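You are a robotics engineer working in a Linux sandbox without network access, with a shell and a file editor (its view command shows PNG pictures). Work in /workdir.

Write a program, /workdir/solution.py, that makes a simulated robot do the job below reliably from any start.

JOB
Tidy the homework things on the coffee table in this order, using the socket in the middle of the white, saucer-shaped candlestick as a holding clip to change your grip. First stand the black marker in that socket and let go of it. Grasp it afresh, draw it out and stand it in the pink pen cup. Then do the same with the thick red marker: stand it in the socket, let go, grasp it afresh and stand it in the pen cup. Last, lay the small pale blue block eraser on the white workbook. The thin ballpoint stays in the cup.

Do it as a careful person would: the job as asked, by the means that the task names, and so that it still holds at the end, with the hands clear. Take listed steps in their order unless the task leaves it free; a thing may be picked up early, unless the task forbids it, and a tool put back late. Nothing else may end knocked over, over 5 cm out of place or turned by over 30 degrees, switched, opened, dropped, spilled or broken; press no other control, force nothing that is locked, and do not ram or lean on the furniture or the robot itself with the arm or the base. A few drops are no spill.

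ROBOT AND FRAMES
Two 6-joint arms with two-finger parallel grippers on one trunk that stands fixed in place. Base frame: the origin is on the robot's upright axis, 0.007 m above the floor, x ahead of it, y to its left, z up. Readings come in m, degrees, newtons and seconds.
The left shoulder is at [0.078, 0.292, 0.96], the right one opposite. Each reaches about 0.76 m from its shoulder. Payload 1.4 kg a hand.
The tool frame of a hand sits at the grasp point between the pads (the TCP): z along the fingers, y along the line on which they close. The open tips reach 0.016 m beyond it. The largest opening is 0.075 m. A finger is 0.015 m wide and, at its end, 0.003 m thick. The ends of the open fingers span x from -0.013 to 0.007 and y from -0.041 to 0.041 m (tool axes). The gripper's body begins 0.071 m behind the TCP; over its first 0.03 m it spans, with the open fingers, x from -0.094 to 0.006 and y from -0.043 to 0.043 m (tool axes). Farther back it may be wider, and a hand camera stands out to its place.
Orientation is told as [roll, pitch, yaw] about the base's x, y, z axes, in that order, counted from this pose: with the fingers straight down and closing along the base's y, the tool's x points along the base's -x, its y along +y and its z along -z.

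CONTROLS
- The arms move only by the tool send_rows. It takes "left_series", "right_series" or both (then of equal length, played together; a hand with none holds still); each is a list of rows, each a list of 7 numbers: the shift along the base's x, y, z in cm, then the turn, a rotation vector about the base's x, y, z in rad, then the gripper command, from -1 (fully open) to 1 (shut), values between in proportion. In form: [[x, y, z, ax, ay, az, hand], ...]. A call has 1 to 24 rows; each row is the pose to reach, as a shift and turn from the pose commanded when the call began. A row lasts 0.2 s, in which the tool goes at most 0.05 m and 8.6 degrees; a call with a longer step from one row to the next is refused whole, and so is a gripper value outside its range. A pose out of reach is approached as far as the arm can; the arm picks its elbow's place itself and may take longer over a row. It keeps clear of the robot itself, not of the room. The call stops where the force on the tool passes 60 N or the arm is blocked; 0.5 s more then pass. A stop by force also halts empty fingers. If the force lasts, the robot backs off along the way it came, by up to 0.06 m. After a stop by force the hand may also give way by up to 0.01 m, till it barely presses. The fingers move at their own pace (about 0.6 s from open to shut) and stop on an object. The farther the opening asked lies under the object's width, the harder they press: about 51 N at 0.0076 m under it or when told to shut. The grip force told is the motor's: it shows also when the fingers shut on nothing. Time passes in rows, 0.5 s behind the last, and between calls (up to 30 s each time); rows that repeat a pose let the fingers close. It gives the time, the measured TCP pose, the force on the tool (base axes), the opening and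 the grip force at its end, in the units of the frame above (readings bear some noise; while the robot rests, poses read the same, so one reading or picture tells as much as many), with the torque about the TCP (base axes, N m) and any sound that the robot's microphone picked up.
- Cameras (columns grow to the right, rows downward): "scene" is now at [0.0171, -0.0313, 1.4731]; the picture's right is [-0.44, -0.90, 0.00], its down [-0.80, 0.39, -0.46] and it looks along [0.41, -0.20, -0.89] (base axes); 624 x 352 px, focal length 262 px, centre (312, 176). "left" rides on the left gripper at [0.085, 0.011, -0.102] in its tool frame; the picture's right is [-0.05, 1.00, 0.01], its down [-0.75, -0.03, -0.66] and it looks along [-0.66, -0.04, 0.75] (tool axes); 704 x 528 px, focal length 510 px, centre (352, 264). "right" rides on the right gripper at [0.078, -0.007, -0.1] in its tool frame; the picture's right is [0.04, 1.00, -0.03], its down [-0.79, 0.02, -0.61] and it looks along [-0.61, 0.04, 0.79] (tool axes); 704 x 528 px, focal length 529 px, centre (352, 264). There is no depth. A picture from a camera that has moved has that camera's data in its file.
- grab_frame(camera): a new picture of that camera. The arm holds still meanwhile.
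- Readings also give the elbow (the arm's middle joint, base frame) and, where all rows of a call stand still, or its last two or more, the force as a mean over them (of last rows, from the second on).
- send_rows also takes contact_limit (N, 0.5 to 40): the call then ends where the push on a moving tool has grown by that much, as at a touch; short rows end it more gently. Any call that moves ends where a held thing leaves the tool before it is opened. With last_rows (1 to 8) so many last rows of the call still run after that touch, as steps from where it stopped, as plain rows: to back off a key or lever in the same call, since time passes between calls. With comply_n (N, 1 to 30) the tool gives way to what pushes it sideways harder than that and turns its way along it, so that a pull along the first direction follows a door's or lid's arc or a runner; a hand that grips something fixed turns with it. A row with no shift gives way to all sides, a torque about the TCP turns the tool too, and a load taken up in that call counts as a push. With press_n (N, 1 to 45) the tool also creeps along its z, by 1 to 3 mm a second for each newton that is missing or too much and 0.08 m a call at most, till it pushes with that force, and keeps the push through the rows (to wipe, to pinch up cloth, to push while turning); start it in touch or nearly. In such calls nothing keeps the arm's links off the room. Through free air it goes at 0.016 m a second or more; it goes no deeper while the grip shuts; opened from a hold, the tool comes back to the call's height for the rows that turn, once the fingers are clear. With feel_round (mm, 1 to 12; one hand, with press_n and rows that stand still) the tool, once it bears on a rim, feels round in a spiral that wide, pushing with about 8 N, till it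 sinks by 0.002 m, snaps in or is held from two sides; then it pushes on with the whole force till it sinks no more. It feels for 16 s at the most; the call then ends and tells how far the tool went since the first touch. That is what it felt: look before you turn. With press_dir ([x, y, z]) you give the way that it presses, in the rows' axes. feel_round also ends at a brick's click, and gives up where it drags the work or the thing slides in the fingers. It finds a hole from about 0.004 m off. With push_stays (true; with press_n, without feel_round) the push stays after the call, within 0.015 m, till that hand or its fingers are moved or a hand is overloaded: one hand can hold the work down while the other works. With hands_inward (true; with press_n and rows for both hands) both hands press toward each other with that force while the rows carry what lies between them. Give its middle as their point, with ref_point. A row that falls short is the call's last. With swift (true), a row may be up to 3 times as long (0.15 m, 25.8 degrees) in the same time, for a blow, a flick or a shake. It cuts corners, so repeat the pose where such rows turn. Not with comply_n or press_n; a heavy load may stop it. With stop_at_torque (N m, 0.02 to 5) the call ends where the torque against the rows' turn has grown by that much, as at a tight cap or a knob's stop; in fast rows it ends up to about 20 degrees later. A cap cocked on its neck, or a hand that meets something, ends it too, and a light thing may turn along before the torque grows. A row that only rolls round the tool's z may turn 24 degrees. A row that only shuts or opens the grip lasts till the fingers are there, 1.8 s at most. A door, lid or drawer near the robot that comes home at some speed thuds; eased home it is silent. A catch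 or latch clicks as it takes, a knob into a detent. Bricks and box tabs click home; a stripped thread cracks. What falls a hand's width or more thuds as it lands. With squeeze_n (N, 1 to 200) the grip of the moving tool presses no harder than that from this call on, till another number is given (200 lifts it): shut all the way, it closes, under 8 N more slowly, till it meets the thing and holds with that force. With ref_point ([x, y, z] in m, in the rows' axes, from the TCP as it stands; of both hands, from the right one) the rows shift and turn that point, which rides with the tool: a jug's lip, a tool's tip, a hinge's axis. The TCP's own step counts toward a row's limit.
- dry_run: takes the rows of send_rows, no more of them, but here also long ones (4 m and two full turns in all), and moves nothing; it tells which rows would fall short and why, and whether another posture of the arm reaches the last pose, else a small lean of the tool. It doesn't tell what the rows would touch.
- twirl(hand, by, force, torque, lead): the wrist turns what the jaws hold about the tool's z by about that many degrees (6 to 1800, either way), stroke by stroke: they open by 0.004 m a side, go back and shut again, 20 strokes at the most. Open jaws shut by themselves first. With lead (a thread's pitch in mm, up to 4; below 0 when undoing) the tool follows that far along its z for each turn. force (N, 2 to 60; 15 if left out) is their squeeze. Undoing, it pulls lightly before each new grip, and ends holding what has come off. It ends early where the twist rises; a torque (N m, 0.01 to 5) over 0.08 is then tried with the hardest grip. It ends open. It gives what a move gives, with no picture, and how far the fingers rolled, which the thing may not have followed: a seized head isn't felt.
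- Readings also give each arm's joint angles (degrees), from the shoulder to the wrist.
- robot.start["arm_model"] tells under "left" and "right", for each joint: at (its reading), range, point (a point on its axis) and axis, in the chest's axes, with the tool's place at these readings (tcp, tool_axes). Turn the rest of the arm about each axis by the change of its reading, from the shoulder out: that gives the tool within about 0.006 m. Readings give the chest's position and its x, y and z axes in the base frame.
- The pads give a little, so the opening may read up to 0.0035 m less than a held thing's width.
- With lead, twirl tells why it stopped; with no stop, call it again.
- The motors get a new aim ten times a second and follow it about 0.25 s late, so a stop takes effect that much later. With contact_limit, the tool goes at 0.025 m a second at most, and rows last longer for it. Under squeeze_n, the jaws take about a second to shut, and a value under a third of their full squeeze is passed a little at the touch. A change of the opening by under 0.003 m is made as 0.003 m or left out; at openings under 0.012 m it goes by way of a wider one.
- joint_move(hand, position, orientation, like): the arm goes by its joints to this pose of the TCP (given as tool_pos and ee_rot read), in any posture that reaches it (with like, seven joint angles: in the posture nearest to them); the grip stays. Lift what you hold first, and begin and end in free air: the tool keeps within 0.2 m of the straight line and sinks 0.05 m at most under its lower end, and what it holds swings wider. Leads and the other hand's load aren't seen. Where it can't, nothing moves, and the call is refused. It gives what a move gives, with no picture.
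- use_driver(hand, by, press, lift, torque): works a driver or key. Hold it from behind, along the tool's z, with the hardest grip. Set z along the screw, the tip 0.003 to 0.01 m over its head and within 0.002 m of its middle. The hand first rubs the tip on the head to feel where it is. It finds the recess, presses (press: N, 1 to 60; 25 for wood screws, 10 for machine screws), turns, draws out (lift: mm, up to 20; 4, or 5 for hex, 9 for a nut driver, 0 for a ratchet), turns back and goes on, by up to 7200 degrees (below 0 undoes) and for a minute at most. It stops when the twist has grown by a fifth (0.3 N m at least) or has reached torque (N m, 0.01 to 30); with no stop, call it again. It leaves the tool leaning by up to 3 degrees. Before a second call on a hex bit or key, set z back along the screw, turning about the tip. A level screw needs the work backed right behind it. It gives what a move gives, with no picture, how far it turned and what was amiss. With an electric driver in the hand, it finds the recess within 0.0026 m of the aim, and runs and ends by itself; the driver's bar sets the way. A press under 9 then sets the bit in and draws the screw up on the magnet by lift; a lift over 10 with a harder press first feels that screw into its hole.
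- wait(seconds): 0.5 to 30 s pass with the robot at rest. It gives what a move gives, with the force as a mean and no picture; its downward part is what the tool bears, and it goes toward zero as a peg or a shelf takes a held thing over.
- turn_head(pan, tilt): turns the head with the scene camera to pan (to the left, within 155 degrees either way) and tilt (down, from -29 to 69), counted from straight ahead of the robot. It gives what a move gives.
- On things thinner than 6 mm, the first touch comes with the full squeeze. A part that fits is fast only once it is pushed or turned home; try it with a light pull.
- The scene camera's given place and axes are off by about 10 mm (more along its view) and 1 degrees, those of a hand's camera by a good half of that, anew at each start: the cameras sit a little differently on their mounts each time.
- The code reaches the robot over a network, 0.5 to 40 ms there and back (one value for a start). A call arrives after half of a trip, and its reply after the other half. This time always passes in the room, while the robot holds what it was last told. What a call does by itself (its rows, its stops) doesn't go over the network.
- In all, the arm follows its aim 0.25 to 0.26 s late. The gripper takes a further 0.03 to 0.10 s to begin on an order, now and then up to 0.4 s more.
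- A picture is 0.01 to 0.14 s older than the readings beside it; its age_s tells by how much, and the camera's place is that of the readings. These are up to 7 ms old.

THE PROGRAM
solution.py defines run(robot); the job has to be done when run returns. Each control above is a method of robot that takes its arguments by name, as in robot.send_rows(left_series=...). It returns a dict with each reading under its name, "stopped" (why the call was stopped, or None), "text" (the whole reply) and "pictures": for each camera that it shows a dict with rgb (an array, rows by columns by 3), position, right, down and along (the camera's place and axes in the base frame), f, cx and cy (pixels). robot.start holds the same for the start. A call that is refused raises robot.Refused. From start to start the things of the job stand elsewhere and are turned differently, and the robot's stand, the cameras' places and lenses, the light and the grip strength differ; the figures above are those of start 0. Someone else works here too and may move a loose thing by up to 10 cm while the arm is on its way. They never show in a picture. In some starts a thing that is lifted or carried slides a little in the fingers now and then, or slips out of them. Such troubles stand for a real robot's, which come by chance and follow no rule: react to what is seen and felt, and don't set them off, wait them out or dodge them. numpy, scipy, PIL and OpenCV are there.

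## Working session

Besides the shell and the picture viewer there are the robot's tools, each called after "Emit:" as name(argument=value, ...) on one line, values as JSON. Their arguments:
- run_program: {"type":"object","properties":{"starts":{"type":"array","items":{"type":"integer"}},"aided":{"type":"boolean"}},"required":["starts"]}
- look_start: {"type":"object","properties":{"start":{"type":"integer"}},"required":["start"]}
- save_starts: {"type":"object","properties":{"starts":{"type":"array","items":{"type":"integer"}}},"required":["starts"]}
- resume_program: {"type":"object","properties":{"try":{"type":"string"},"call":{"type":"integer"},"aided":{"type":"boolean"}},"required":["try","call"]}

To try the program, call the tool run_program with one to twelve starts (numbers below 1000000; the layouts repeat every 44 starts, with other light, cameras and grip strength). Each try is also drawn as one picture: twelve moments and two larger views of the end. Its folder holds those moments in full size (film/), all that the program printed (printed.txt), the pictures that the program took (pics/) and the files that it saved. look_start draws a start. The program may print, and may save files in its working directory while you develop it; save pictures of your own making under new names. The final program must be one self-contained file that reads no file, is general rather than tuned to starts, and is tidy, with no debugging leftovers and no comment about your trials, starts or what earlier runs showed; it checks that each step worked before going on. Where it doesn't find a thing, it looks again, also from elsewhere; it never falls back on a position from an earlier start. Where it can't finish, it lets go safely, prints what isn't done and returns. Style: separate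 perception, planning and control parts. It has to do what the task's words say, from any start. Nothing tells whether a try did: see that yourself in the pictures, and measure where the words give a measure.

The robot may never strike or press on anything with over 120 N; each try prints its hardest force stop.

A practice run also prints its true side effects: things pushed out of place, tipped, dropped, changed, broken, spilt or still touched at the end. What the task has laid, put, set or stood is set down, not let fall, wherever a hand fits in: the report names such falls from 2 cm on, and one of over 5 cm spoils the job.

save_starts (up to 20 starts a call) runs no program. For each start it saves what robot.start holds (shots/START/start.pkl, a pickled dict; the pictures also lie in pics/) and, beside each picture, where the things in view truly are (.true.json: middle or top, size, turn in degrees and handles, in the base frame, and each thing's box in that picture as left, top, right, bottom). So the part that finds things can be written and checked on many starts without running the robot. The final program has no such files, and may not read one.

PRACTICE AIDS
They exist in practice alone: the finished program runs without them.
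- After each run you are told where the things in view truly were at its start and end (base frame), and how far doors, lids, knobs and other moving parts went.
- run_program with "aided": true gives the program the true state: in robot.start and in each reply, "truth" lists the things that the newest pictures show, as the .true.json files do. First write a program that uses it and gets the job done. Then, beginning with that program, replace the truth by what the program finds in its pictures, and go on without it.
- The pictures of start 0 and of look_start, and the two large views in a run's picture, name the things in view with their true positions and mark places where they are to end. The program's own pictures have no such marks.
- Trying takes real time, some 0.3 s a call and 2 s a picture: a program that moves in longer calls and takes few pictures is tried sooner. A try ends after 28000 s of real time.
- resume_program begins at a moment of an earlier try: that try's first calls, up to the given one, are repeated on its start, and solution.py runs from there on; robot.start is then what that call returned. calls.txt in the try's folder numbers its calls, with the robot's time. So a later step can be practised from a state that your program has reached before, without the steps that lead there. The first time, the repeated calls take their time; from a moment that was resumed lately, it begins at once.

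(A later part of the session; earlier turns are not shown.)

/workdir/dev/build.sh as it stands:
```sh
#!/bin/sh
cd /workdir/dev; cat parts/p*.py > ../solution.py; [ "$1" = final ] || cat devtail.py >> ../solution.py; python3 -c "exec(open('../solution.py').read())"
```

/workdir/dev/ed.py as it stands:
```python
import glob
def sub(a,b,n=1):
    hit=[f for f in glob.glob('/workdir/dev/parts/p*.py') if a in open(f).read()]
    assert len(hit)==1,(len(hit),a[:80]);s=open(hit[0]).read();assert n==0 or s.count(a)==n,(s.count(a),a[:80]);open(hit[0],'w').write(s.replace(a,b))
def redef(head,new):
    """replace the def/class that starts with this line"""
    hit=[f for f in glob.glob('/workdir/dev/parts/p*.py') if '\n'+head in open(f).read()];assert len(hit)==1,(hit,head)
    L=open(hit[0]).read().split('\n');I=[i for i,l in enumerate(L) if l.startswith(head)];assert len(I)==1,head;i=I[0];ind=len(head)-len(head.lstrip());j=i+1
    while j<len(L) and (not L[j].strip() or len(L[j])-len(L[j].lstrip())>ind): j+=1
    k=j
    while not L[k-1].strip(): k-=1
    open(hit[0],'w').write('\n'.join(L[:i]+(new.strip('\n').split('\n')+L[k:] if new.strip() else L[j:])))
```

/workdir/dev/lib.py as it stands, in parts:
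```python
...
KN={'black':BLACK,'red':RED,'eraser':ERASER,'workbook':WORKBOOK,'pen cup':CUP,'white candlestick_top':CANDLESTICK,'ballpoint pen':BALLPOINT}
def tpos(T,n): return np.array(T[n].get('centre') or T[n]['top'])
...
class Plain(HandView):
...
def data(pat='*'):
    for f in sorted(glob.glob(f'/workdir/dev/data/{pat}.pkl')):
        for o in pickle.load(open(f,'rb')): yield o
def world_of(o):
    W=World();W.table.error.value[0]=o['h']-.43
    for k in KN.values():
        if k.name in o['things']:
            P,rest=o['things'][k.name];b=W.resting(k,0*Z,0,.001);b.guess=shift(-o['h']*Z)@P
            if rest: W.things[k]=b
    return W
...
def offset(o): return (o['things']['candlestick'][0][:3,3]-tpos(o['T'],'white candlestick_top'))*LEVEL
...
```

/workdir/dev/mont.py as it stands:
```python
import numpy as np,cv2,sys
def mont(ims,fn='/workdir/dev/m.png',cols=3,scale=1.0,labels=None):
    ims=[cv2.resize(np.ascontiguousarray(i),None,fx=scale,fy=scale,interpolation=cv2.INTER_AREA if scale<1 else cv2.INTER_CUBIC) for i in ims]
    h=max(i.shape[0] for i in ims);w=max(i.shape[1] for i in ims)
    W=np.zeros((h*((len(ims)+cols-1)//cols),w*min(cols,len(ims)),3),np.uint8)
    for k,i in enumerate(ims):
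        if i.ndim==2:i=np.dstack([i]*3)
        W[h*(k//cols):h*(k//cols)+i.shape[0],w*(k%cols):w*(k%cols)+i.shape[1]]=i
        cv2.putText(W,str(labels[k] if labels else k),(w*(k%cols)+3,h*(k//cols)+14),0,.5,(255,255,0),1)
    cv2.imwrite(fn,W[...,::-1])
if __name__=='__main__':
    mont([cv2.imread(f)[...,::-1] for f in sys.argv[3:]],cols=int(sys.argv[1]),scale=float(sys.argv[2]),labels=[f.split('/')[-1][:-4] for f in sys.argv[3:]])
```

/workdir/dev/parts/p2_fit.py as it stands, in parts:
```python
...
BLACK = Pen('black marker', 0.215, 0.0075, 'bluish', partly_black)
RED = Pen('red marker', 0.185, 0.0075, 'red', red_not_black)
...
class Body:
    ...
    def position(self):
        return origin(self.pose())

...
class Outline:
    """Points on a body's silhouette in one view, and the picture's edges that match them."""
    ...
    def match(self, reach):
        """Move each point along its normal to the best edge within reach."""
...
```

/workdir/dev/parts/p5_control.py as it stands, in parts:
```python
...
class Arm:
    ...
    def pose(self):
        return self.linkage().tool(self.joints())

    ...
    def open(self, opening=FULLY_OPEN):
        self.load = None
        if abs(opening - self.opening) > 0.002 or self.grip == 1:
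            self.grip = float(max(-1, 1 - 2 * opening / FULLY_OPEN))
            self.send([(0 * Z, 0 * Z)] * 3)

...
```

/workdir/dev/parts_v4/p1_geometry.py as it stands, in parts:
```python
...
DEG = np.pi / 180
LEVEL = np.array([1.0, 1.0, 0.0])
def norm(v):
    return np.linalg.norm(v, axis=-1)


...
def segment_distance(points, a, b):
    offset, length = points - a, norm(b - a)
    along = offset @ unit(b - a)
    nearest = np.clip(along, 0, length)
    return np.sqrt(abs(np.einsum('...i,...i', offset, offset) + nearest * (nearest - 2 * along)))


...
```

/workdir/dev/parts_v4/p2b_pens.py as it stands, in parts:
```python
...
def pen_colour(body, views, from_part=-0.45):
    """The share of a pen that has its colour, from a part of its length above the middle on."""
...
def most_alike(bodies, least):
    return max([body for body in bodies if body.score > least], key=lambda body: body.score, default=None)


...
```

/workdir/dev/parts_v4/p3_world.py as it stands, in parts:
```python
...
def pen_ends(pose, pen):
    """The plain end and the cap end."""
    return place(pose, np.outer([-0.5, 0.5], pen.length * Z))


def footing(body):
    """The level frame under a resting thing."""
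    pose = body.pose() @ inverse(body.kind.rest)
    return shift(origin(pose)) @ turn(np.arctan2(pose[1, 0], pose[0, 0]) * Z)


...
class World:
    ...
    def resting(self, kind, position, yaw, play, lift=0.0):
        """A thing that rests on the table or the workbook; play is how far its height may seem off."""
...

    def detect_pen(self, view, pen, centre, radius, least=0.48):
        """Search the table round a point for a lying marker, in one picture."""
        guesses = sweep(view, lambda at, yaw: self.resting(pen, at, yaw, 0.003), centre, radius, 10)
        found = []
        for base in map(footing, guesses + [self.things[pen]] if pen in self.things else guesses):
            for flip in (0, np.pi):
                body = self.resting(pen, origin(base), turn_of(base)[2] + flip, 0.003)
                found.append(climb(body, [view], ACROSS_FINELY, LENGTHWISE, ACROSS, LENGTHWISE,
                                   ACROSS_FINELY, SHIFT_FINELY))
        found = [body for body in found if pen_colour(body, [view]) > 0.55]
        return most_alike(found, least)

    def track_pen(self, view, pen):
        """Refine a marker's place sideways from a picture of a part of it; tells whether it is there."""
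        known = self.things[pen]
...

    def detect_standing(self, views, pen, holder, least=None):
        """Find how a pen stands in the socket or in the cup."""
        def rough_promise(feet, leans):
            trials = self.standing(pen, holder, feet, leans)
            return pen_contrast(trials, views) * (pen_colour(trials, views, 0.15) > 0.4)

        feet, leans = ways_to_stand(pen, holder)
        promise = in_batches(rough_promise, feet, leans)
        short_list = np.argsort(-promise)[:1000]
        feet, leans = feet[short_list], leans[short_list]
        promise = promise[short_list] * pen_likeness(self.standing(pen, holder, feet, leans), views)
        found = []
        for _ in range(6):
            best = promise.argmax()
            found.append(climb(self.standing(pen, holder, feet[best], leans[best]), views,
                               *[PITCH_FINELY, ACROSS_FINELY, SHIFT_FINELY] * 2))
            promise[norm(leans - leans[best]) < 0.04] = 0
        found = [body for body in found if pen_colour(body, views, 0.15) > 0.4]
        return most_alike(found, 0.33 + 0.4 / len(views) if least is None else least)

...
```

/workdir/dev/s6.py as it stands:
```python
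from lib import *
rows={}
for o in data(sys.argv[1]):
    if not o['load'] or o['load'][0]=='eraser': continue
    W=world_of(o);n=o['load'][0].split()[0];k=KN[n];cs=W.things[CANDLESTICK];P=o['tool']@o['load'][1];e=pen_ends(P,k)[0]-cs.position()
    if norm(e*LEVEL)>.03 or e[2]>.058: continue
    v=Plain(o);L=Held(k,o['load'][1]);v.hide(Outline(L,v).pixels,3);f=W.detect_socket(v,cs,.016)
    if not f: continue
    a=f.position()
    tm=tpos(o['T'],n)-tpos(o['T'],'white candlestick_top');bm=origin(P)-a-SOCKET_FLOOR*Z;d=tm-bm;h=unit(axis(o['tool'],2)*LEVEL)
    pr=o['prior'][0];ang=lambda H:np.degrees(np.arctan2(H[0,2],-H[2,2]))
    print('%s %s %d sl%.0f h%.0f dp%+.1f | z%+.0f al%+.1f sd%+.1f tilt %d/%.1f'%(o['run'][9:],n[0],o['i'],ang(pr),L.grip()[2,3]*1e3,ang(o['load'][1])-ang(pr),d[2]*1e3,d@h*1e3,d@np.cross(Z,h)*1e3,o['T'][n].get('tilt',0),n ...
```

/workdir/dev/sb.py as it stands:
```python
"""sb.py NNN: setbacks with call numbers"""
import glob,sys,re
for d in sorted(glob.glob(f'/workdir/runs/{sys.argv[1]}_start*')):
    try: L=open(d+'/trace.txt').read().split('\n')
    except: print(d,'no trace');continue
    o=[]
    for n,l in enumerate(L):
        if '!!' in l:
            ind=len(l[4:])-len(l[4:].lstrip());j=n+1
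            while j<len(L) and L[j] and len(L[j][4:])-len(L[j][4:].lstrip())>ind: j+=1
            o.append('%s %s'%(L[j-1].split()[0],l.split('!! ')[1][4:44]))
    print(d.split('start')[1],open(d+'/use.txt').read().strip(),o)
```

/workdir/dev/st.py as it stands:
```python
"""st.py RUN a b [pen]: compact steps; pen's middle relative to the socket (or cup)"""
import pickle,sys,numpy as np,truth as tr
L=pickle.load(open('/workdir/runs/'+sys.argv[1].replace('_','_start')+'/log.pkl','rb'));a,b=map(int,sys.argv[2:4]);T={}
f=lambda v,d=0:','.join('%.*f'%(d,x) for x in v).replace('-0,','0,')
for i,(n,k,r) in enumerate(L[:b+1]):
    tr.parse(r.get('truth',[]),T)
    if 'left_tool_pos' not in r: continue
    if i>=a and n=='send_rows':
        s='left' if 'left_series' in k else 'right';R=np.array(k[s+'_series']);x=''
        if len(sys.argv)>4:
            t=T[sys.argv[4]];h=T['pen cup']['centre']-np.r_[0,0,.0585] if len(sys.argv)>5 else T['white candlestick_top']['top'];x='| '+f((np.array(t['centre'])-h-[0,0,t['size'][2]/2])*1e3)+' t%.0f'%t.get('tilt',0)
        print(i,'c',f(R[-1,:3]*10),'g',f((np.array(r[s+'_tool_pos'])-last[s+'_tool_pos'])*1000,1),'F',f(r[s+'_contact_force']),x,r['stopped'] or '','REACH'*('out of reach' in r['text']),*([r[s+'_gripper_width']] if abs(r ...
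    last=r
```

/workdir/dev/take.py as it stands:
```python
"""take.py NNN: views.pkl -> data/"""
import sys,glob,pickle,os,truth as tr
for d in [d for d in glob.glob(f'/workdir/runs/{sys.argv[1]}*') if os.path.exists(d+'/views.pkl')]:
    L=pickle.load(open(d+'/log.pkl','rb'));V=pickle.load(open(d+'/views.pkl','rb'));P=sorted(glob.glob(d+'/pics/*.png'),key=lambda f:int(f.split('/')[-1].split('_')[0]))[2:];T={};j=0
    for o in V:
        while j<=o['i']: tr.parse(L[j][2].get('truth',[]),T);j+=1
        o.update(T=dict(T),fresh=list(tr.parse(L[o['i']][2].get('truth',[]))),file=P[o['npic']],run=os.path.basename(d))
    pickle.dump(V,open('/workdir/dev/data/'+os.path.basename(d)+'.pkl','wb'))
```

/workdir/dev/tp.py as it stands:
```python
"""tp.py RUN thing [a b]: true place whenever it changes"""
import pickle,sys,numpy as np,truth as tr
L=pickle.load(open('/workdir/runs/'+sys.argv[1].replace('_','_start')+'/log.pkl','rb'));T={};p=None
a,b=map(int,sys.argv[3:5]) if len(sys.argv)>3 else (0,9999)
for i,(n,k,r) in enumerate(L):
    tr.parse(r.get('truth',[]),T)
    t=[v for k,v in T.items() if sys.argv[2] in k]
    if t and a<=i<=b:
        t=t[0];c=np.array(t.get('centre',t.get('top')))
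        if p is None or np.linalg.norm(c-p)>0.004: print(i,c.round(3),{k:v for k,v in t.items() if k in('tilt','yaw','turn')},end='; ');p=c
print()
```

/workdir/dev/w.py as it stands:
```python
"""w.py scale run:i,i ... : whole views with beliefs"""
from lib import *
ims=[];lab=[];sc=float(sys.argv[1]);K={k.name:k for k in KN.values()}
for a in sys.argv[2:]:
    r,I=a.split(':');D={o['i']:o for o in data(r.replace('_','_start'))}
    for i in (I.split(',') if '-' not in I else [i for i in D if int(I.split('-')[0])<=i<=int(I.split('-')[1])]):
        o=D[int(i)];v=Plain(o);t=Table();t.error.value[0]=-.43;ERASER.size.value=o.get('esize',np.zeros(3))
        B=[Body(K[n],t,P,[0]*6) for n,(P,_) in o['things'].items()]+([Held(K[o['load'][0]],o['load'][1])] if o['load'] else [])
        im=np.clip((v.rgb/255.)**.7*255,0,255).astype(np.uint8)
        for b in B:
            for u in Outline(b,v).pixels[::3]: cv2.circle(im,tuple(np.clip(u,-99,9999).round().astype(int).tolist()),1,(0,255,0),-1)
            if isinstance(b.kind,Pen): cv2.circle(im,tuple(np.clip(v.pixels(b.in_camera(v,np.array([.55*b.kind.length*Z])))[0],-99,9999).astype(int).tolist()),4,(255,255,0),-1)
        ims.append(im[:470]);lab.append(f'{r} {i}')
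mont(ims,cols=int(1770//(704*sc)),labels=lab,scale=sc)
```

View /workdir/dev/m.png

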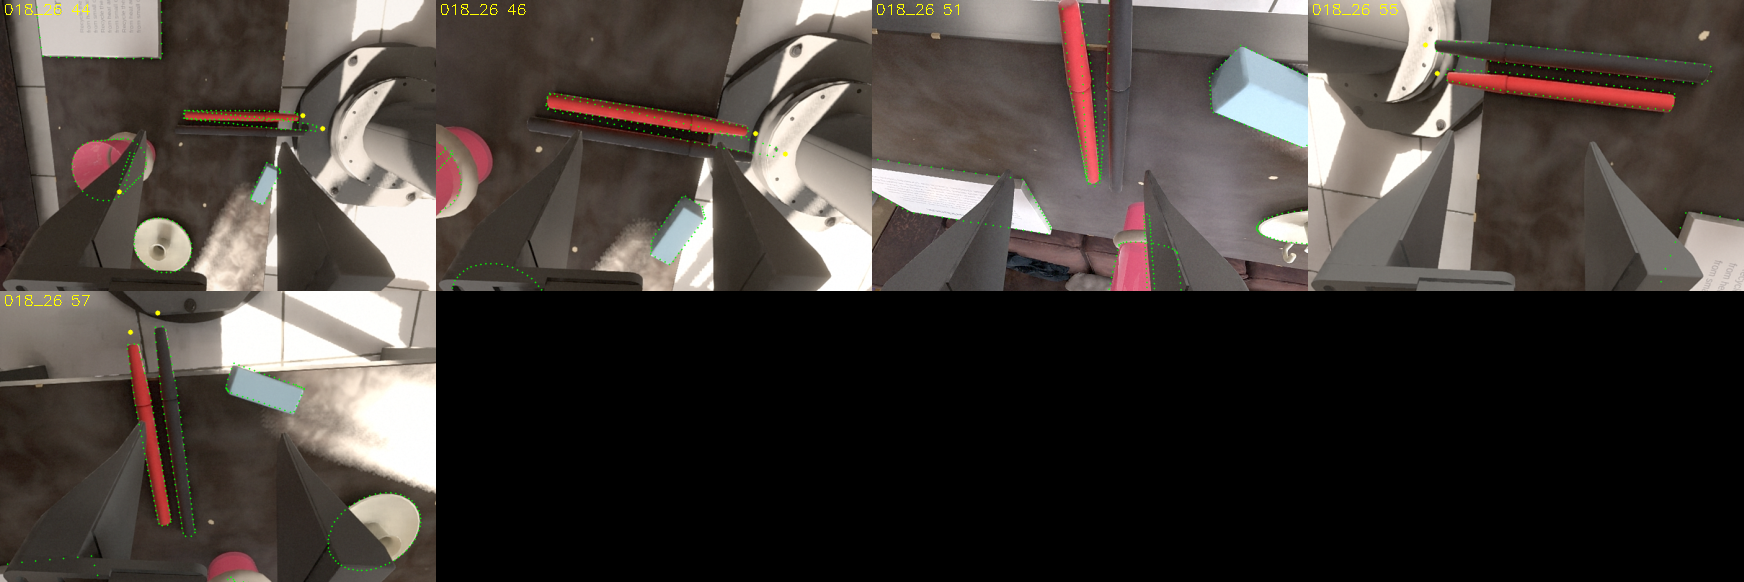

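```bash
cd /workdir/dev && export OMP_NUM_THREADS=1 && cat > e19.py <<'EOF'
from ed import *
sub('''        found = [body for body in found if pen_colour(body, [view]) > 0.55]
        return most_alike(found, least)
''','''        found = [body for body in found if pen_colour(body, [view]) > 0.55]
        if pen is BLACK and RED in self.things:
            found = [body for body in found if not run_together(body, self.things[RED])]
        return most_alike(found, 0.48)
''')
sub("def detect_pen(self, view, pen, centre, radius, least=0.48):","def detect_pen(self, view, pen, centre, radius):")
sub("def detect_standing(self, views, pen, holder, least=None):","def detect_standing(self, views, pen, holder):")
sub("0.33 + 0.4 / len(views) if least is None else least","0.33 + 0.4 / len(views)")
sub('''def footing(body):''','''def run_together(a, b):
    """Whether two pens would take up the same room over a good part of their length."""
    spine = np.linspace(*pen_ends(a.pose(), a.kind), 20)
    return (segment_distance(spine, *pen_ends(b.pose(), b.kind)) < 0.012).mean() > 0.3


def footing(body):''')
EOF
python3 e19.py; cat > t_lie.py <<'EOF'
from lib import *
import re,collections
C=collections.Counter()
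for f in sorted(glob.glob(f'data/{sys.argv[1]}.pkl')):
    r=f[5:-4];D={o['i']:o for o in data(r)}
    for l in open(f'../runs/{r}/trace.txt'):
        m=re.match(r' *(\d+) +detect_pen\((\w+) marker \[(.*)\] (\S+)\)',l)
        if not m or int(m[1]) not in D: continue
        o=D[int(m[1])];k=KN[m[2]];W=world_of(o);W.things.pop(k,None);v=Plain(o)
        if m[2] not in o['T']: continue
        t=tpos(o['T'],m[2])+offset(o);tb=W.resting(k,t,(o['T'][m[2]]['yaw']-90)*DEG,.001)
        vis=Outline(tb,v).visible.mean()>.7 and o['T'][m[2]].get('tilt',0)>80
        b=W.detect_pen(v,k,np.array(m[3].split(),float),float(m[4]))
        res='none' if not b else 'true' if norm((b.position()-t)*LEVEL)<.012 else 'false'
        C[m[2],bool(vis),res]+=1
        if res=='false' or vis and res=='none': print(r.replace('start',''),m[1],m[2],res,*(['%.2f %.0f'%(b.score,1e3*norm((b.position()-t)*LEVEL))] if b else []),end='; ')
print(dict(C))
EOF
(python3 t_lie.py '018*' > /tmp/a & python3 t_lie.py '016*' > /tmp/b; wait; cat /tmp/a /tmp/b)
```

```text
018_13 91 red none; 018_26 57 black false 0.51 27; {('red', True, 'true'): 46, ('black', True, 'true'): 31, ('red', True, 'none'): 1, ('red', False, 'true'): 2, ('black', True, 'false'): 1}
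{('red', True, 'true'): 50, ('black', True, 'true'): 36, ('red', False, 'true'): 1}
```

```bash
cd /workdir/dev && ./build.sh
```

```text
(no output)
```

Emit:
run_program(starts=[28,29,30,31,33,34,35,36,37,38,39,40], aided=true)

```text
start 28: the program ran to its end; ended at 439 s after 272 calls; force stops 0; side effects: none; picture: runs/019_start28/film.png
truly, at the start (base frame, m): marker middle [0.385, -0.025, 0.443], turned -90.0 degrees; white candlestick top [0.531, 0.202, 0.441], turned 0.0 degrees; marker middle [0.373, -0.003, 0.443], turned -90.0 degrees; eraser middle [0.351, 0.045, 0.449], turned 18.0 degrees; workbook middle [0.56, -0.25, 0.443], turned -171.0 degrees; ballpoint pen middle [0.565, 0.023, 0.523], turned -138.0 degrees; pen cup middle [0.551, 0.037, 0.499], turned -137.0 degrees; enamel candlestick middle [0.544, 0.202, 0.453], turned 0.0 degrees; coffee table middle [0.538, 0.062, 0.221], turned -92.0 degrees; glass middle [0.707, 0.435, 0.501], turned -91.0 degrees
truly, at the end (base frame, m): marker middle [0.544, 0.029, 0.548], turned 89.0 degrees; white candlestick top [0.531, 0.201, 0.441], turned -1.0 degrees; marker middle [0.537, 0.047, 0.528], turned -154.0 degrees; eraser middle [0.529, -0.255, 0.463], turned -41.0 degrees; workbook middle [0.56, -0.25, 0.443], turned -171.0 degrees

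start 29: the program ran to its end; ended at 540 s after 310 calls; force stops 0; side effects: none; picture: runs/019_start29/film.png
truly, at the start (base frame, m): marker middle [0.277, -0.128, 0.452], turned -86.0 degrees; white candlestick top [0.415, 0.159, 0.45], turned 4.0 degrees; pen cup top [0.454, -0.026, 0.449], turned 74.0 degrees; marker middle [0.268, -0.06, 0.452], turned -86.0 degrees; eraser middle [0.298, -0.005, 0.457], turned 172.0 degrees; workbook middle [0.433, -0.328, 0.452], turned 136.0 degrees; ballpoint pen middle [0.434, -0.021, 0.531], turned 73.0 degrees; enamel candlestick middle [0.427, 0.16, 0.462], turned 4.0 degrees; pen cup middle [0.454, -0.026, 0.507], turned 74.0 degrees; coffee table middle [0.432, 0.02, 0.222], turned -88.0 degrees; glass middle [0.577, 0.416, 0.51], turned -86.0 degrees
truly, at the end (base frame, m): marker middle [0.449, -0.038, 0.556], turned 32.0 degrees; white candlestick top [0.419, 0.156, 0.45], turned 4.0 degrees; marker middle [0.461, -0.001, 0.54], turned -160.0 degrees; eraser middle [0.432, -0.329, 0.471], turned 125.0 degrees; workbook middle [0.433, -0.328, 0.452], turned 136.0 degrees; glass middle [0.577, 0.416, 0.51], turned -86.0 degrees
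Trying again: the candlestick is not seen where it was.

start 30: the program ran to its end; ended at 466 s after 296 calls; force stops 0; side effects: none; picture: runs/019_start30/film.png
truly, at the start (base frame, m): marker middle [0.303, 0.041, 0.456], turned -95.0 degrees; white candlestick top [0.483, 0.306, 0.454], turned -5.0 degrees; marker middle [0.304, 0.111, 0.456], turned -95.0 degrees; eraser middle [0.322, 0.198, 0.461], turned -143.0 degrees; workbook middle [0.559, -0.122, 0.456], turned 90.0 degrees; ballpoint pen middle [0.509, 0.144, 0.535], turned -96.0 degrees; pen cup middle [0.49, 0.145, 0.511], turned -95.0 degrees; enamel candlestick middle [0.496, 0.305, 0.466], turned -5.0 degrees; coffee table middle [0.479, 0.166, 0.225], turned -96.0 degrees
truly, at the end (base frame, m): marker middle [0.49, 0.13, 0.56], turned 81.0 degrees; white candlestick top [0.475, 0.303, 0.454], turned -6.0 degrees; marker middle [0.481, 0.153, 0.545], turned -178.0 degrees; eraser middle [0.56, -0.123, 0.475], turned 139.0 degrees; workbook middle [0.559, -0.122, 0.456], turned 90.0 degrees
Trying again: the pen cup is not seen where it was.

start 31: the program ran to its end; ended at 579 s after 346 calls; force stops 0; side effects: none; picture: runs/019_start31/film.png
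truly, at the start (base frame, m): marker middle [0.357, -0.104, 0.435], turned -92.0 degrees; white candlestick top [0.511, 0.12, 0.433], turned -2.0 degrees; marker middle [0.346, -0.081, 0.435], turned -92.0 degrees; eraser middle [0.411, 0.057, 0.441], turned -69.0 degrees; workbook middle [0.513, -0.368, 0.435], turned 157.0 degrees; enamel candlestick middle [0.523, 0.12, 0.445], turned -2.0 degrees; ballpoint pen middle [0.536, -0.059, 0.514], turned -121.0 degrees; pen cup middle [0.519, -0.05, 0.49], turned -120.0 degrees; coffee table middle [0.513, -0.02, 0.211], turned -94.0 degrees; glass middle [0.694, 0.351, 0.493], turned -92.0 degrees
truly, at the end (base frame, m): marker middle [0.491, -0.056, 0.538], turned 67.0 degrees; white candlestick top [0.511, 0.119, 0.433], turned -2.0 degrees; marker middle [0.531, -0.046, 0.524], turned -90.0 degrees; eraser middle [0.513, -0.368, 0.455], turned -133.0 degrees; workbook middle [0.513, -0.368, 0.435], turned 157.0 degrees
Trying again: the red marker is not seen where it was.

start 33: the program ran to its end; ended at 366 s after 248 calls; force stops 0; side effects: none; picture: runs/019_start33/film.png
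truly, at the start (base frame, m): marker middle [0.274, -0.345, 0.452], turned -131.0 degrees; white candlestick top [0.535, -0.265, 0.449], turned -41.0 degrees; marker middle [0.279, -0.32, 0.452], turned -131.0 degrees; eraser middle [0.358, -0.185, 0.456], turned -147.0 degrees; workbook middle [0.311, -0.667, 0.451], turned -125.0 degrees; ballpoint pen middle [0.45, -0.396, 0.531], turned 37.0 degrees; pen cup middle [0.463, -0.411, 0.507], turned 38.0 degrees; coffee table middle [0.45, -0.377, 0.226], turned -132.0 degrees; enamel candlestick middle [0.544, -0.273, 0.461], turned -41.0 degrees
truly, at the end (base frame, m): marker middle [0.452, -0.417, 0.556], turned 6.0 degrees; white candlestick top [0.534, -0.265, 0.449], turned -41.0 degrees; marker middle [0.472, -0.406, 0.541], turned 66.0 degrees; eraser middle [0.312, -0.669, 0.47], turned 146.0 degrees; workbook middle [0.311, -0.667, 0.451], turned -125.0 degrees; ballpoint pen middle [0.45, -0.397, 0.531], turned 37.0 degrees; pen cup middle [0.463, -0.411, 0.507], turned 38.0 degrees

start 34: the program ran to its end; ended at 923 s after 486 calls; force stops 0; side effects: none; picture: runs/019_start34/film.png
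truly, at the start (base frame, m): marker middle [0.254, 0.019, 0.435], turned -97.0 degrees; white candlestick top [0.422, 0.228, 0.432], turned -7.0 degrees; marker middle [0.248, -0.004, 0.435], turned -97.0 degrees; eraser middle [0.318, 0.21, 0.44], turned 125.0 degrees; workbook middle [0.496, -0.219, 0.434], turned 70.0 degrees; enamel candlestick middle [0.434, 0.227, 0.444], turned -7.0 degrees; ballpoint pen middle [0.443, 0.065, 0.514], turned -97.0 degrees; pen cup middle [0.423, 0.067, 0.49], turned -97.0 degrees; glass middle [0.618, 0.436, 0.492], turned -97.0 degrees; coffee table middle [0.414, 0.088, 0.215], turned -98.0 degrees
truly, at the end (base frame, m): marker middle [0.426, 0.056, 0.539], turned 148.0 degrees; white candlestick top [0.422, 0.228, 0.432], turned -7.0 degrees; marker middle [0.425, 0.079, 0.524], turned 58.0 degrees; eraser middle [0.318, 0.21, 0.44], turned 125.0 degrees; workbook middle [0.496, -0.219, 0.434], turned 70.0 degrees
Trying again: the workbook is not to be found.
Trying again: the workbook is not to be found.
Trying again: the workbook is not to be found.
Trying again: the workbook is not to be found.
Trying again: the workbook is not to be found.
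Trying again: the workbook is not to be found.
Not done, as the eraser cannot be reached: lay the eraser on the workbook.

start 35: the program ran to its end; ended at 2229 s after 1390 calls; force stops 0; side effects: pen cup tipped; stand eraser on the floor; cup pen1 was pushed out of place; pen cup was pushed out of place; picture: runs/019_start35/film.png
truly, at the start (base frame, m): marker middle [0.393, 0.025, 0.451], turned -96.0 degrees; white candlestick top [0.563, 0.238, 0.449], turned -6.0 degrees; marker middle [0.383, 0.049, 0.451], turned -96.0 degrees; eraser middle [0.383, 0.206, 0.457], turned -52.0 degrees; workbook middle [0.545, -0.263, 0.45], turned -3.0 degrees; ballpoint pen middle [0.561, 0.054, 0.53], turned 72.0 degrees; pen cup middle [0.58, 0.049, 0.506], turned 73.0 degrees; enamel candlestick middle [0.576, 0.237, 0.461], turned -6.0 degrees; coffee table middle [0.556, 0.098, 0.225], turned -98.0 degrees
truly, at the end (base frame, m): marker middle [0.468, 0.215, 0.457], turned 45.0 degrees; white candlestick top [0.572, 0.233, 0.449], turned -5.0 degrees; pen cup top [0.355, 0.269, 0.487], turned 64.0 degrees; marker middle [0.575, 0.233, 0.541], turned 123.0 degrees; eraser middle [1.064, 0.832, 0.021], turned 69.0 degrees; workbook middle [0.545, -0.263, 0.45], turned -3.0 degrees; round speaker pairing button middle [0.199, -0.786, 0.484], slid to -0.0 (shut 0.0, open 0.002); round speaker power key middle [0.213, -0.817, 0.484], slid to -0.0 (shut 0.0, open 0.002)
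truly, parts that move: round speaker pairing button slides from 0 (shut) to 2 (open) mm: -0 at the start, -0 to -0 on the way, -0 at the end; round speaker power key slides from 0 (shut) to 2 (open) mm: -0 at the start, -0 to -0 on the way, -0 at the end
Trying again: the black marker is not seen where it was.
Trying again: the red marker did not go into the socket.
Trying again: the red marker did not go into the socket.
Trying again: the red marker did not go into the socket.
Trying again: the red marker did not go into the socket.
Trying again: the red marker did not go into the socket.
Trying again: the red marker did not go into the socket.
Trying again: the red marker did not go into the socket.
Trying again: the red marker did not go into the socket.
Trying again: the red marker did not go into the socket.
Trying again: the pen cup is not seen where it was.
Trying again: the pen cup is not seen where it was.
Trying again: the red marker slipped out of the fingers.
Trying again: the pen cup is not seen where it was.
Trying again: the pen cup is not seen where it was.
Trying again: the pen cup is not seen where it was.
Trying again: the pen cup is not seen where it was.
Trying again: the pen cup is not seen where it was.
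Not done, as too many attempts: stand the red marker in the cup; lay the eraser on the workbook.

start 36: the program ran to its end; ended at 490 s after 307 calls; force stops 0; side effects: none; picture: runs/019_start36/film.png
truly, at the start (base frame, m): marker middle [0.323, 0.104, 0.44], turned -87.0 degrees; white candlestick top [0.455, 0.343, 0.437], turned 3.0 degrees; marker middle [0.31, 0.126, 0.44], turned -87.0 degrees; eraser middle [0.332, 0.169, 0.445], turned 97.0 degrees; workbook middle [0.554, -0.105, 0.439], turned 4.0 degrees; ballpoint pen middle [0.504, 0.186, 0.519], turned -87.0 degrees; pen cup middle [0.485, 0.185, 0.495], turned -87.0 degrees; enamel candlestick middle [0.468, 0.344, 0.45], turned 3.0 degrees; coffee table middle [0.471, 0.204, 0.213], turned -88.0 degrees; glass middle [0.616, 0.593, 0.497], turned -87.0 degrees
truly, at the end (base frame, m): marker middle [0.482, 0.197, 0.544], turned -66.0 degrees; white candlestick top [0.456, 0.343, 0.437], turned 3.0 degrees; marker middle [0.484, 0.176, 0.529], turned -73.0 degrees; eraser middle [0.565, -0.106, 0.459], turned -86.0 degrees; workbook middle [0.554, -0.105, 0.439], turned 4.0 degrees
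Trying again: the black marker is not seen where it was.

start 37: the program ran to its end; ended at 446 s after 271 calls; force stops 0; side effects: none; picture: runs/019_start37/film.png
truly, at the start (base frame, m): marker middle [0.379, -0.081, 0.462], turned -97.0 degrees; white candlestick top [0.568, 0.178, 0.46], turned -7.0 degrees; marker middle [0.383, -0.011, 0.462], turned -97.0 degrees; eraser middle [0.394, 0.125, 0.468], turned 43.0 degrees; workbook middle [0.524, -0.245, 0.462], turned 173.0 degrees; ballpoint pen middle [0.555, -0.009, 0.541], turned 99.0 degrees; pen cup middle [0.574, -0.005, 0.517], turned 99.0 degrees; enamel candlestick middle [0.58, 0.177, 0.472], turned -7.0 degrees; coffee table middle [0.559, 0.038, 0.231], turned -98.0 degrees
truly, at the end (base frame, m): marker middle [0.579, -0.034, 0.565], turned 112.0 degrees; white candlestick top [0.57, 0.178, 0.46], turned -7.0 degrees; marker middle [0.572, 0.006, 0.551], turned -128.0 degrees; eraser middle [0.536, -0.242, 0.482], turned 3.0 degrees; workbook middle [0.524, -0.245, 0.462], turned 173.0 degrees

start 38: the program ran to its end; ended at 414 s after 253 calls; force stops 0; side effects: none; picture: runs/019_start38/film.png
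truly, at the start (base frame, m): marker middle [0.274, 0.122, 0.449], turned -85.0 degrees; white candlestick top [0.406, 0.411, 0.447], turned 5.0 degrees; marker middle [0.263, 0.19, 0.449], turned -85.0 degrees; eraser middle [0.301, 0.33, 0.454], turned 116.0 degrees; workbook middle [0.553, 0.031, 0.449], turned -76.0 degrees; ballpoint pen middle [0.458, 0.255, 0.528], turned -86.0 degrees; pen cup middle [0.439, 0.253, 0.504], turned -85.0 degrees; enamel candlestick middle [0.418, 0.412, 0.459], turned 5.0 degrees; coffee table middle [0.425, 0.272, 0.22], turned -87.0 degrees
truly, at the end (base frame, m): marker middle [0.462, 0.237, 0.551], turned -7.0 degrees; white candlestick top [0.42, 0.407, 0.447], turned 6.0 degrees; marker middle [0.457, 0.271, 0.537], turned 40.0 degrees; eraser middle [0.551, 0.033, 0.468], turned 55.0 degrees; workbook middle [0.553, 0.032, 0.449], turned -76.0 degrees; enamel candlestick middle [0.432, 0.408, 0.459], turned 6.0 degrees; ballpoint pen middle [0.458, 0.255, 0.528], turned -85.0 degrees; glass middle [0.563, 0.669, 0.507], turned -85.0 degrees; pen cup middle [0.439, 0.253, 0.504], turned -85.0 degrees
Trying again: the candlestick is not seen where it was.

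start 39: the program ran to its end; ended at 539 s after 319 calls; force stops 0; side effects: none; picture: runs/019_start39/film.png
truly, at the start (base frame, m): marker middle [0.44, -0.066, 0.433], turned -90.0 degrees; white candlestick top [0.581, 0.162, 0.431], turned 0.0 degrees; marker middle [0.437, -0.09, 0.433], turned -90.0 degrees; eraser middle [0.424, 0.009, 0.439], turned -19.0 degrees; workbook middle [0.608, -0.315, 0.433], turned -95.0 degrees; enamel candlestick middle [0.593, 0.162, 0.443], turned 0.0 degrees; pen cup middle [0.602, 0.002, 0.488], turned -90.0 degrees; coffee table middle [0.59, 0.022, 0.214], turned -91.0 degrees
truly, at the end (base frame, m): marker middle [0.606, -0.014, 0.537], turned -22.0 degrees; white candlestick top [0.583, 0.162, 0.431], turned 0.0 degrees; pen cup top [0.603, 0.001, 0.43], turned -90.0 degrees; marker middle [0.605, 0.011, 0.522], turned -73.0 degrees; eraser middle [0.612, -0.314, 0.453], turned -85.0 degrees; workbook middle [0.609, -0.315, 0.433], turned -95.0 degrees
Trying again: the eraser is not seen where it was.

start 40: the program ran to its end; ended at 425 s after 266 calls; force stops 0; side effects: none; picture: runs/019_start40/film.png
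truly, at the start (base frame, m): marker middle [0.27, -0.009, 0.442], turned -94.0 degrees; white candlestick top [0.429, 0.208, 0.44], turned -4.0 degrees; marker middle [0.265, -0.033, 0.442], turned -94.0 degrees; eraser middle [0.331, 0.048, 0.447], turned -88.0 degrees; workbook middle [0.398, -0.292, 0.441], turned 1.0 degrees; ballpoint pen middle [0.457, 0.046, 0.521], turned -95.0 degrees; pen cup middle [0.437, 0.047, 0.497], turned -94.0 degrees; enamel candlestick middle [0.441, 0.207, 0.452], turned -4.0 degrees; coffee table middle [0.427, 0.067, 0.221], turned -96.0 degrees; glass middle [0.617, 0.425, 0.499], turned -94.0 degrees
truly, at the end (base frame, m): marker middle [0.437, 0.036, 0.546], turned -175.0 degrees; white candlestick top [0.429, 0.207, 0.44], turned -4.0 degrees; marker middle [0.434, 0.058, 0.531], turned -166.0 degrees; eraser middle [0.399, -0.292, 0.461], turned -149.0 degrees; workbook middle [0.398, -0.292, 0.441], turned 1.0 degrees
```

```bash
cd /workdir/dev && export OMP_NUM_THREADS=1 && python3 take.py 019; python3 sb.py 019 | grep -v '\[\]' | cut -c1-330; python3 tp.py 019_35 'pen cup' | cut -c1-500;  python3 tp.py 019_35 'eraser' | cut -c1-300; python3 ev.py 019_35 150 760 | sed 's/(red:0\.[0-9]*)//g;s/left/L/g;s/right/R/g' | cut -c1-3000
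```

```text
29 368 MB 40 s ['224 candlestick is not seen where it was']
31 354 MB 40 s ['176 red marker is not seen where it was']
34 490 MB 67 s ['484 eraser cannot be reached', '307 workbook is not to be found', '342 workbook is not to be found', '376 workbook is not to be found', '407 workbook is not to be found', '439 workbook is not to be found', '475 workbook is not to be found', '484 eraser cannot be reached']
35 724 MB 285 s ['53 black marker is not seen where it was', '1377 many attempts', '229 red marker did not go into the socket', '229 red marker did not go into the socket', '330 red marker did not go into the socket', '330 red marker did not go into the socket', '738 red marker slipped out of the fingers', '738 red marker slippe
36 354 MB 34 s ['35 black marker is not seen where it was']
38 373 MB 28 s ['168 candlestick is not seen where it was']
39 348 MB 32 s ['279 eraser is not seen where it was']
0 [0.58  0.049 0.506] {'yaw': 73.0, 'tilt': 0}; 405 [0.584 0.049 0.506] {'yaw': 73.0, 'tilt': 0}; 430 [0.588 0.047 0.507] {'yaw': 74.0, 'tilt': 2}; 432 [0.434 0.217 0.487] {'yaw': 48.0, 'tilt': 91}; 759 [0.43  0.223 0.487] {'yaw': 53.0, 'tilt': 91}; 760 [0.414 0.238 0.487] {'yaw': 68.0, 'tilt': 91}; 784 [0.408 0.244 0.487] {'yaw': 65.0, 'tilt': 91}; 
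0 [0.383 0.206 0.457] {'yaw': -52.0, 'tilt': 0}; 432 [0.31  0.484 0.158] {'yaw': -49.0, 'tilt': 113}; 433 [1.064 0.832 0.021] {'yaw': 69.0, 'tilt': 0}; 
155 td(L 0.0080)>-0.0003; 161 grasp(L red); 166 mh 0.67 t1; 169 mh 0.62 t2; 172 mh 0.64 t0; 174 td(L lean0)>0.0019; 184 mh 0.61 t0; 187 mh 0.72 t0; 190 mh 0.64 t0; 192 td(L lean0)>0.0036; 203 mh 0.62 t1; 206 mh 0.66 t1; 209 mh 0.64 t1; 210 td(L lean0)>0.0023; 221 mh 0.67 t0; 224 mh 0.62 t0; 227 mh 0.62 t2; 229 td(L lean0)>0.0029; 238 td(L)>-0.0005; 250 advance_marker(red) !! the red did not go into the socket; 252 plan_pick(red)>0.0120 L; 258 td(L 0.0080)>-0.0009; 264 grasp(L red); 268 mh 0.57 t0; 271 mh 0.62 t0; 274 mh 0.60 t0; 275 td(L lean0)>0.0048; 286 mh 0.63 t0; 289 mh 0.61 t0; 292 mh 0.58 t1; 293 td(L lean0)>0.0057; 304 mh 0.60 t1; 307 mh 0.59 t0; 310 mh 0.59 t1; 311 td(L lean0)>0.0056; 322 mh 0.60 t1; 325 mh 0.58 t1; 330 td(L lean0)>0.0048; 339 td(L)>-0.0015; 352 plan_pick(red)>0.0120 L; 358 td(L 0.0080)>-0.0007; 364 grasp(L red); 368 mh 0.61 t1; 371 mh 0.61 t0; 374 mh 0.60 t0; 376 td(L lean0)>0.0111; 389 mh 0.64 t1; 392 mh 0.62 t0; 395 mh 0.63 t1; 404 td(L lean0)>-0.0145; 414 ds(red cs) 0.75 t0; 414 plan_regrasp(red)>0.0078 L; 422 grasp(L red); 431 mh 0.66 t18; 433 td(L lean5)>0.0050; 459 fs(red cup)>False; 463 ds(black cup)>None t95; 463 ds(red cup)>None t90; 463 ds(bp cup)>None; 465 ds(black cup)>None t95; 465 ds(red cup)>None t90; 465 ds(bp cup)>None; 467 ds(black cup)>None t95; 467 ds(red cup)>None t90; 467 ds(bp cup)>None; 467 fs(red cs)>False; 471 ds(red cs)>None t90; 480 plan_pick(red)>0.0108 L; 486 td(L 0.0080)>0.0008; 492 grasp(L red); 497 mh 0.63 t1; 500 mh 0.67 t1; 503 mh 0.69 t0; 512 td(L lean0)>0.0040; 527 ds(red cs) 0.80 t0; 527 plan_regrasp(red)>0.0078 L; 535 grasp(L red); 542 mh 0.68 t5; 543 fs(bp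 cup)>False; 548 ds(black cup)>None t95; 548 ds(bp cup)>None; 550 ds(black cup)>None t95; 550 ds(bp cup)>None; 552 ds(black cup)>None t95; 552 ds(bp cup)>None; 556 mh 0.66 t6; 558 td(L lean5)>0.0037; 582 fs(red cup)>False; 586 ds(black cup)>None t95; 586 ds(red cup)>None t90; 586 ds(bp cup)>None; 588 ds(black cup)>None t95; 588 ds(red cup)>None t90; 588 ds(bp cup)>None; 590 ds(black cup)>None t95; 590 ds(red cup)>None t90; 590 ds(bp cup)>None; 590 fs(red cs)>False; 594 ds(red cs)>None t90; 602 plan_pick(red)>0.0112 L; 609 td(L 0.0080)>0.0016; 616 grasp(L red); 621 mh 0.65 t0; 637 td(L lean0)>0.0033; 651 ds(red cs) 0.75 t1; 651 plan_regrasp(red)>0.0078 L; 657 grasp(L red); 666 mh 0.69 t5; 667 fs(bp cup)>False; 671 ds(black cup)>None t95; 671 ds(bp cup)>None; 673 ds(black cup)>None t95; 673 ds(bp cup)>None; 675 ds(black cup)>None t95; 675 ds(bp cup)>None; 677 mh 0.71 t10; 679 td(L lean5)>0.0030; 703 advance_marker(red) !! the red slipped out of the fingers; 703 fs(red cup)>False; 707 ds(black cup)>None t95; 707 ds(red cup)>None t90; 707 ds(bp cup)>None; 709 ds(black cup)>None t95; 709 ds(red cup)>None t90; 709 ds(bp cup)>None; 711 ds(black cup)>None t95; 711 ds(red cup)>None t90; 711 ds(bp cup)>None; 711 fs(red cs)>False; 715 ds(red cs)>None t90; 723 plan_pick(red)>0.0112 L; 730 td(L 0.0080)>0.0002; 736 grasp(L red); 744 plan_pick(
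```

```bash
cd /workdir/dev && export OMP_NUM_THREADS=1 && python3 st.py 019_35 172 180 red | cut -c1-150; python3 st.py 019_35 400 434 red | cut -c1-150; python3 s6.py 019_start35 | head -11; python3 w.py 0.62 019_35:166,172,190,274,412,414,417,431
```

```text
173 c 1,-1,-2 g 0.2,-1.0,-4.5 F -3,1,3 | 0,-1,43 t0  
174 c -1,5,-4 g -0.9,2.3,-4.2 F -2,1,3 | -1,-1,39 t0  
175 c 0,0,-2 g -0.2,0.1,-2.1 F -2,2,3 | -1,-1,37 t0  
176 c 0,0,-3 g 0.5,-0.6,-2.8 F -4,1,4 | -1,-1,34 t0  
177 c 0,0,-3 g 0.4,-0.4,-3.8 F -4,4,3 | 0,-1,30 t0  
178 c 0,0,-3 g 1.2,-1.0,-1.2 F -7,6,8 | 1,-2,29 t1  
179 c 0,0,-3 g 3.0,-1.2,0.0 F -4,3,6 | 4,-3,29 t1  
180 c 6,0,90 g -4.8,5.1,75.4 F 3,-3,-4 | -2,0,104 t1  
400 c 0,0,-3 g 0.0,-0.2,-2.5 F -4,3,4 | -2,-1,28 t1  
401 c 0,0,-3 g 0.5,-0.1,-2.9 F -5,3,7 | -1,-2,25 t1  
402 c 0,0,-3 g 0.1,0.1,-2.7 F -3,3,5 | -1,-2,22 t1  
403 c 0,0,-3 g 0.0,-0.2,-3.2 F -4,3,4 | -1,-2,20 t1  
404 c 0,0,-4 g 3.0,-1.6,-1.1 F -4,3,6 | 1,-4,19 t1  
405 c 0,0,-2 g 0.9,-0.3,-0.6 F -4,3,6 | 2,-3,18 t1  
406 c -1,1,-5 g 2.2,-1.1,-1.1 F -6,4,8 | 2,-3,18 t2  
407 c -1,1,-3 g 1.2,-0.7,-0.6 F -4,4,8 | 1,-3,17 t2  
408 c 0,0,0 g 0.9,-0.3,1.2 F 0,2,1 | 3,-4,-0 t0   0.0751
409 c -22,-38,61 g -36.2,-28.4,36.2 F 2,-2,-4 | 3,-4,-0 t0  
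410 c -5,15,71 g -3.3,13.1,81.4 F -2,1,2 | 3,-4,-0 t0  
411 c 0,0,0 g 0.1,-0.1,0.0 F -2,1,3 | 3,-4,-0 t0  
413 c -29,-55,14 g -26.3,-55.5,14.4 F -1,2,3 | 3,-4,-0 t0  
415 c 7,76,-53 g 4.9,75.7,-53.7 F -2,0,0 | 3,-4,-0 t0  
416 c 69,13,20 g 70.4,13.5,23.4 F -10,0,3 | 3,-4,-0 t0  
417 c 2,2,-2 g 2.0,2.3,-3.3 F -9,0,3 | 3,-4,-0 t0  
419 c 0,0,0 g -0.3,-0.4,-1.4 F 3,0,0 | 3,-4,-0 t0   0.0449
420 c 3,-7,-24 g 1.3,-5.2,-21.1 F -8,1,4 | 3,-4,-0 t0  
421 c 0,-7,-24 g 1.3,-5.7,-23.9 F -8,1,4 | 3,-4,-0 t0  
422 c -4,1,-13 g -2.7,-0.2,-13.5 F -8,0,3 | 3,-4,-0 t0  
423 c 0,0,0 g 0.0,0.1,-1.1 F -1,0,1 | 2,-4,-0 t1   0.0119
424 c 7,4,20 g -0.7,2.1,7.5 F 8,0,-4 | 1,-5,7 t1  
425 c 0,2,7 g 0.2,1.7,6.9 F 7,0,-4 | 1,-3,14 t1  
426 c -3,-8,16 g -2.4,-3.9,16.7 F 5,1,-3 | 0,-4,29 t1  
427 c 2,4,30 g 1.8,2.0,29.9 F -1,-1,-0 | 1,-5,59 t1  
428 c -64,-104,87 g -60.6,-103.5,86.4 F 10,-4,-2 | -42,-112,146 t15  
429 c 41,-73,4 g 71.7,-98.4,61.4 F -4,2,8 | 30,-216,206 t16  
430 c 4,-2,-8 g 7.7,-5.4,-4.6 F -4,4,7 | 40,-221,202 t18  
432 c -40,25,-68 g -77.8,53.5,-126.5 F -4,2,-1 | -63,-149,72 t7   heard: thud
433 c 51,-37,73 g 48.7,-33.6,65.8 F 0,0,-2 | 1,-190,137 t10   heard: thud, thud
434 c -4,3,-16 g 1.6,-1.7,1.0 F -3,3,0 | 4,-192,139 t11  
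35 b 81 sl62 h130 dp-1.2 | z-2 al+0.6 sd-0.5 tilt 2/2.3
35 r 172 sl62 h101 dp-0.4 | z+1 al-2.0 sd+0.1 tilt 0/0.2
35 r 190 sl62 h101 dp-1.2 | z+0 al-1.2 sd+0.3 tilt 0/0.8
35 r 209 sl62 h101 dp-0.4 | z+2 al-2.0 sd+0.0 tilt 1/0.3
35 r 227 sl62 h102 dp-0.6 | z+1 al-2.1 sd+0.7 tilt 2/1.4
35 r 274 sl62 h103 dp-0.4 | z+1 al-1.9 sd+0.4 tilt 0/0.2
35 r 292 sl62 h103 dp-0.6 | z+1 al-1.5 sd-0.1 tilt 1/0.8
35 r 310 sl62 h102 dp-1.2 | z-1 al-1.3 sd-0.0 tilt 1/0.2
35 r 328 sl62 h103 dp-1.0 | z+1 al-0.9 sd-0.1 tilt 1/0.1
35 r 374 sl62 h103 dp-0.8 | z+0 al-1.1 sd+0.5 tilt 0/0.2
35 r 395 sl62 h103 dp-0.8 | z+2 al-2.1 sd+0.1 tilt 1/0.1Traceback (most recent call last):
  File "/workdir/dev/w.py", line 7, in <module>
    o=D[int(i)];v=Plain(o);t=Table();t.error.value[0]=-.43;ERASER.size.value=o.get('esize',np.zeros(3))
      ~^^^^^^^^
KeyError: 417
```

View /workdir/dev/m.png

```text
The path /workdir/dev/m.png does not exist. Please provide a valid path.
```

```bash
cd /workdir/dev && export OMP_NUM_THREADS=1 && python3 ev.py 019_35 100 152 | cut -c1-600; python3 tp.py 019_35 black 125 434 | sed "s/'yaw': [-0-9.]*, 'tilt': //g" | cut -c1-900; python3 w.py 0.62 019_35:140-149 019_35:166,172 019_35:410-431
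```

```text
105 ds(black cs) 0.71 t0; 105 plan_regrasp(black)>0.0105 left; 111 grasp(left black); 118 mh(black:0.00) 0.61 t6; 120 td(left lean3)>-0.0018; 146 ds(black cup) 0.78 t0; 146 ds(bp cup) 0.67; 146 advance_marker(red) !! the red did not go into the socket; 148 plan_pick(red)>0.0120 left; 
125 [0.571 0.073 0.641] {2}; 126 [0.573 0.071 0.632] {2}; 127 [0.574 0.07  0.623] {3}; 128 [0.575 0.07  0.615] {3}; 129 [0.575 0.069 0.606] {2}; 130 [0.575 0.069 0.597] {2}; 131 [0.576 0.068 0.588] {2}; 132 [0.576 0.067 0.58 ] {2}; 133 [0.576 0.068 0.571] {2}; 134 [0.578 0.066 0.566] {3}; 135 [0.576 0.067 0.562] {2}; 137 [0.577 0.066 0.557] {2}; 140 [0.58  0.062 0.555] {1}; 384 [0.584 0.061 0.555] {0}; 406 [0.589 0.06  0.555] {0}; 409 [0.561 0.058 0.553] {15}; 429 [0.611 0.035 0.553] {15}; 432 [0.473 0.185 0.458] {95}; 
```

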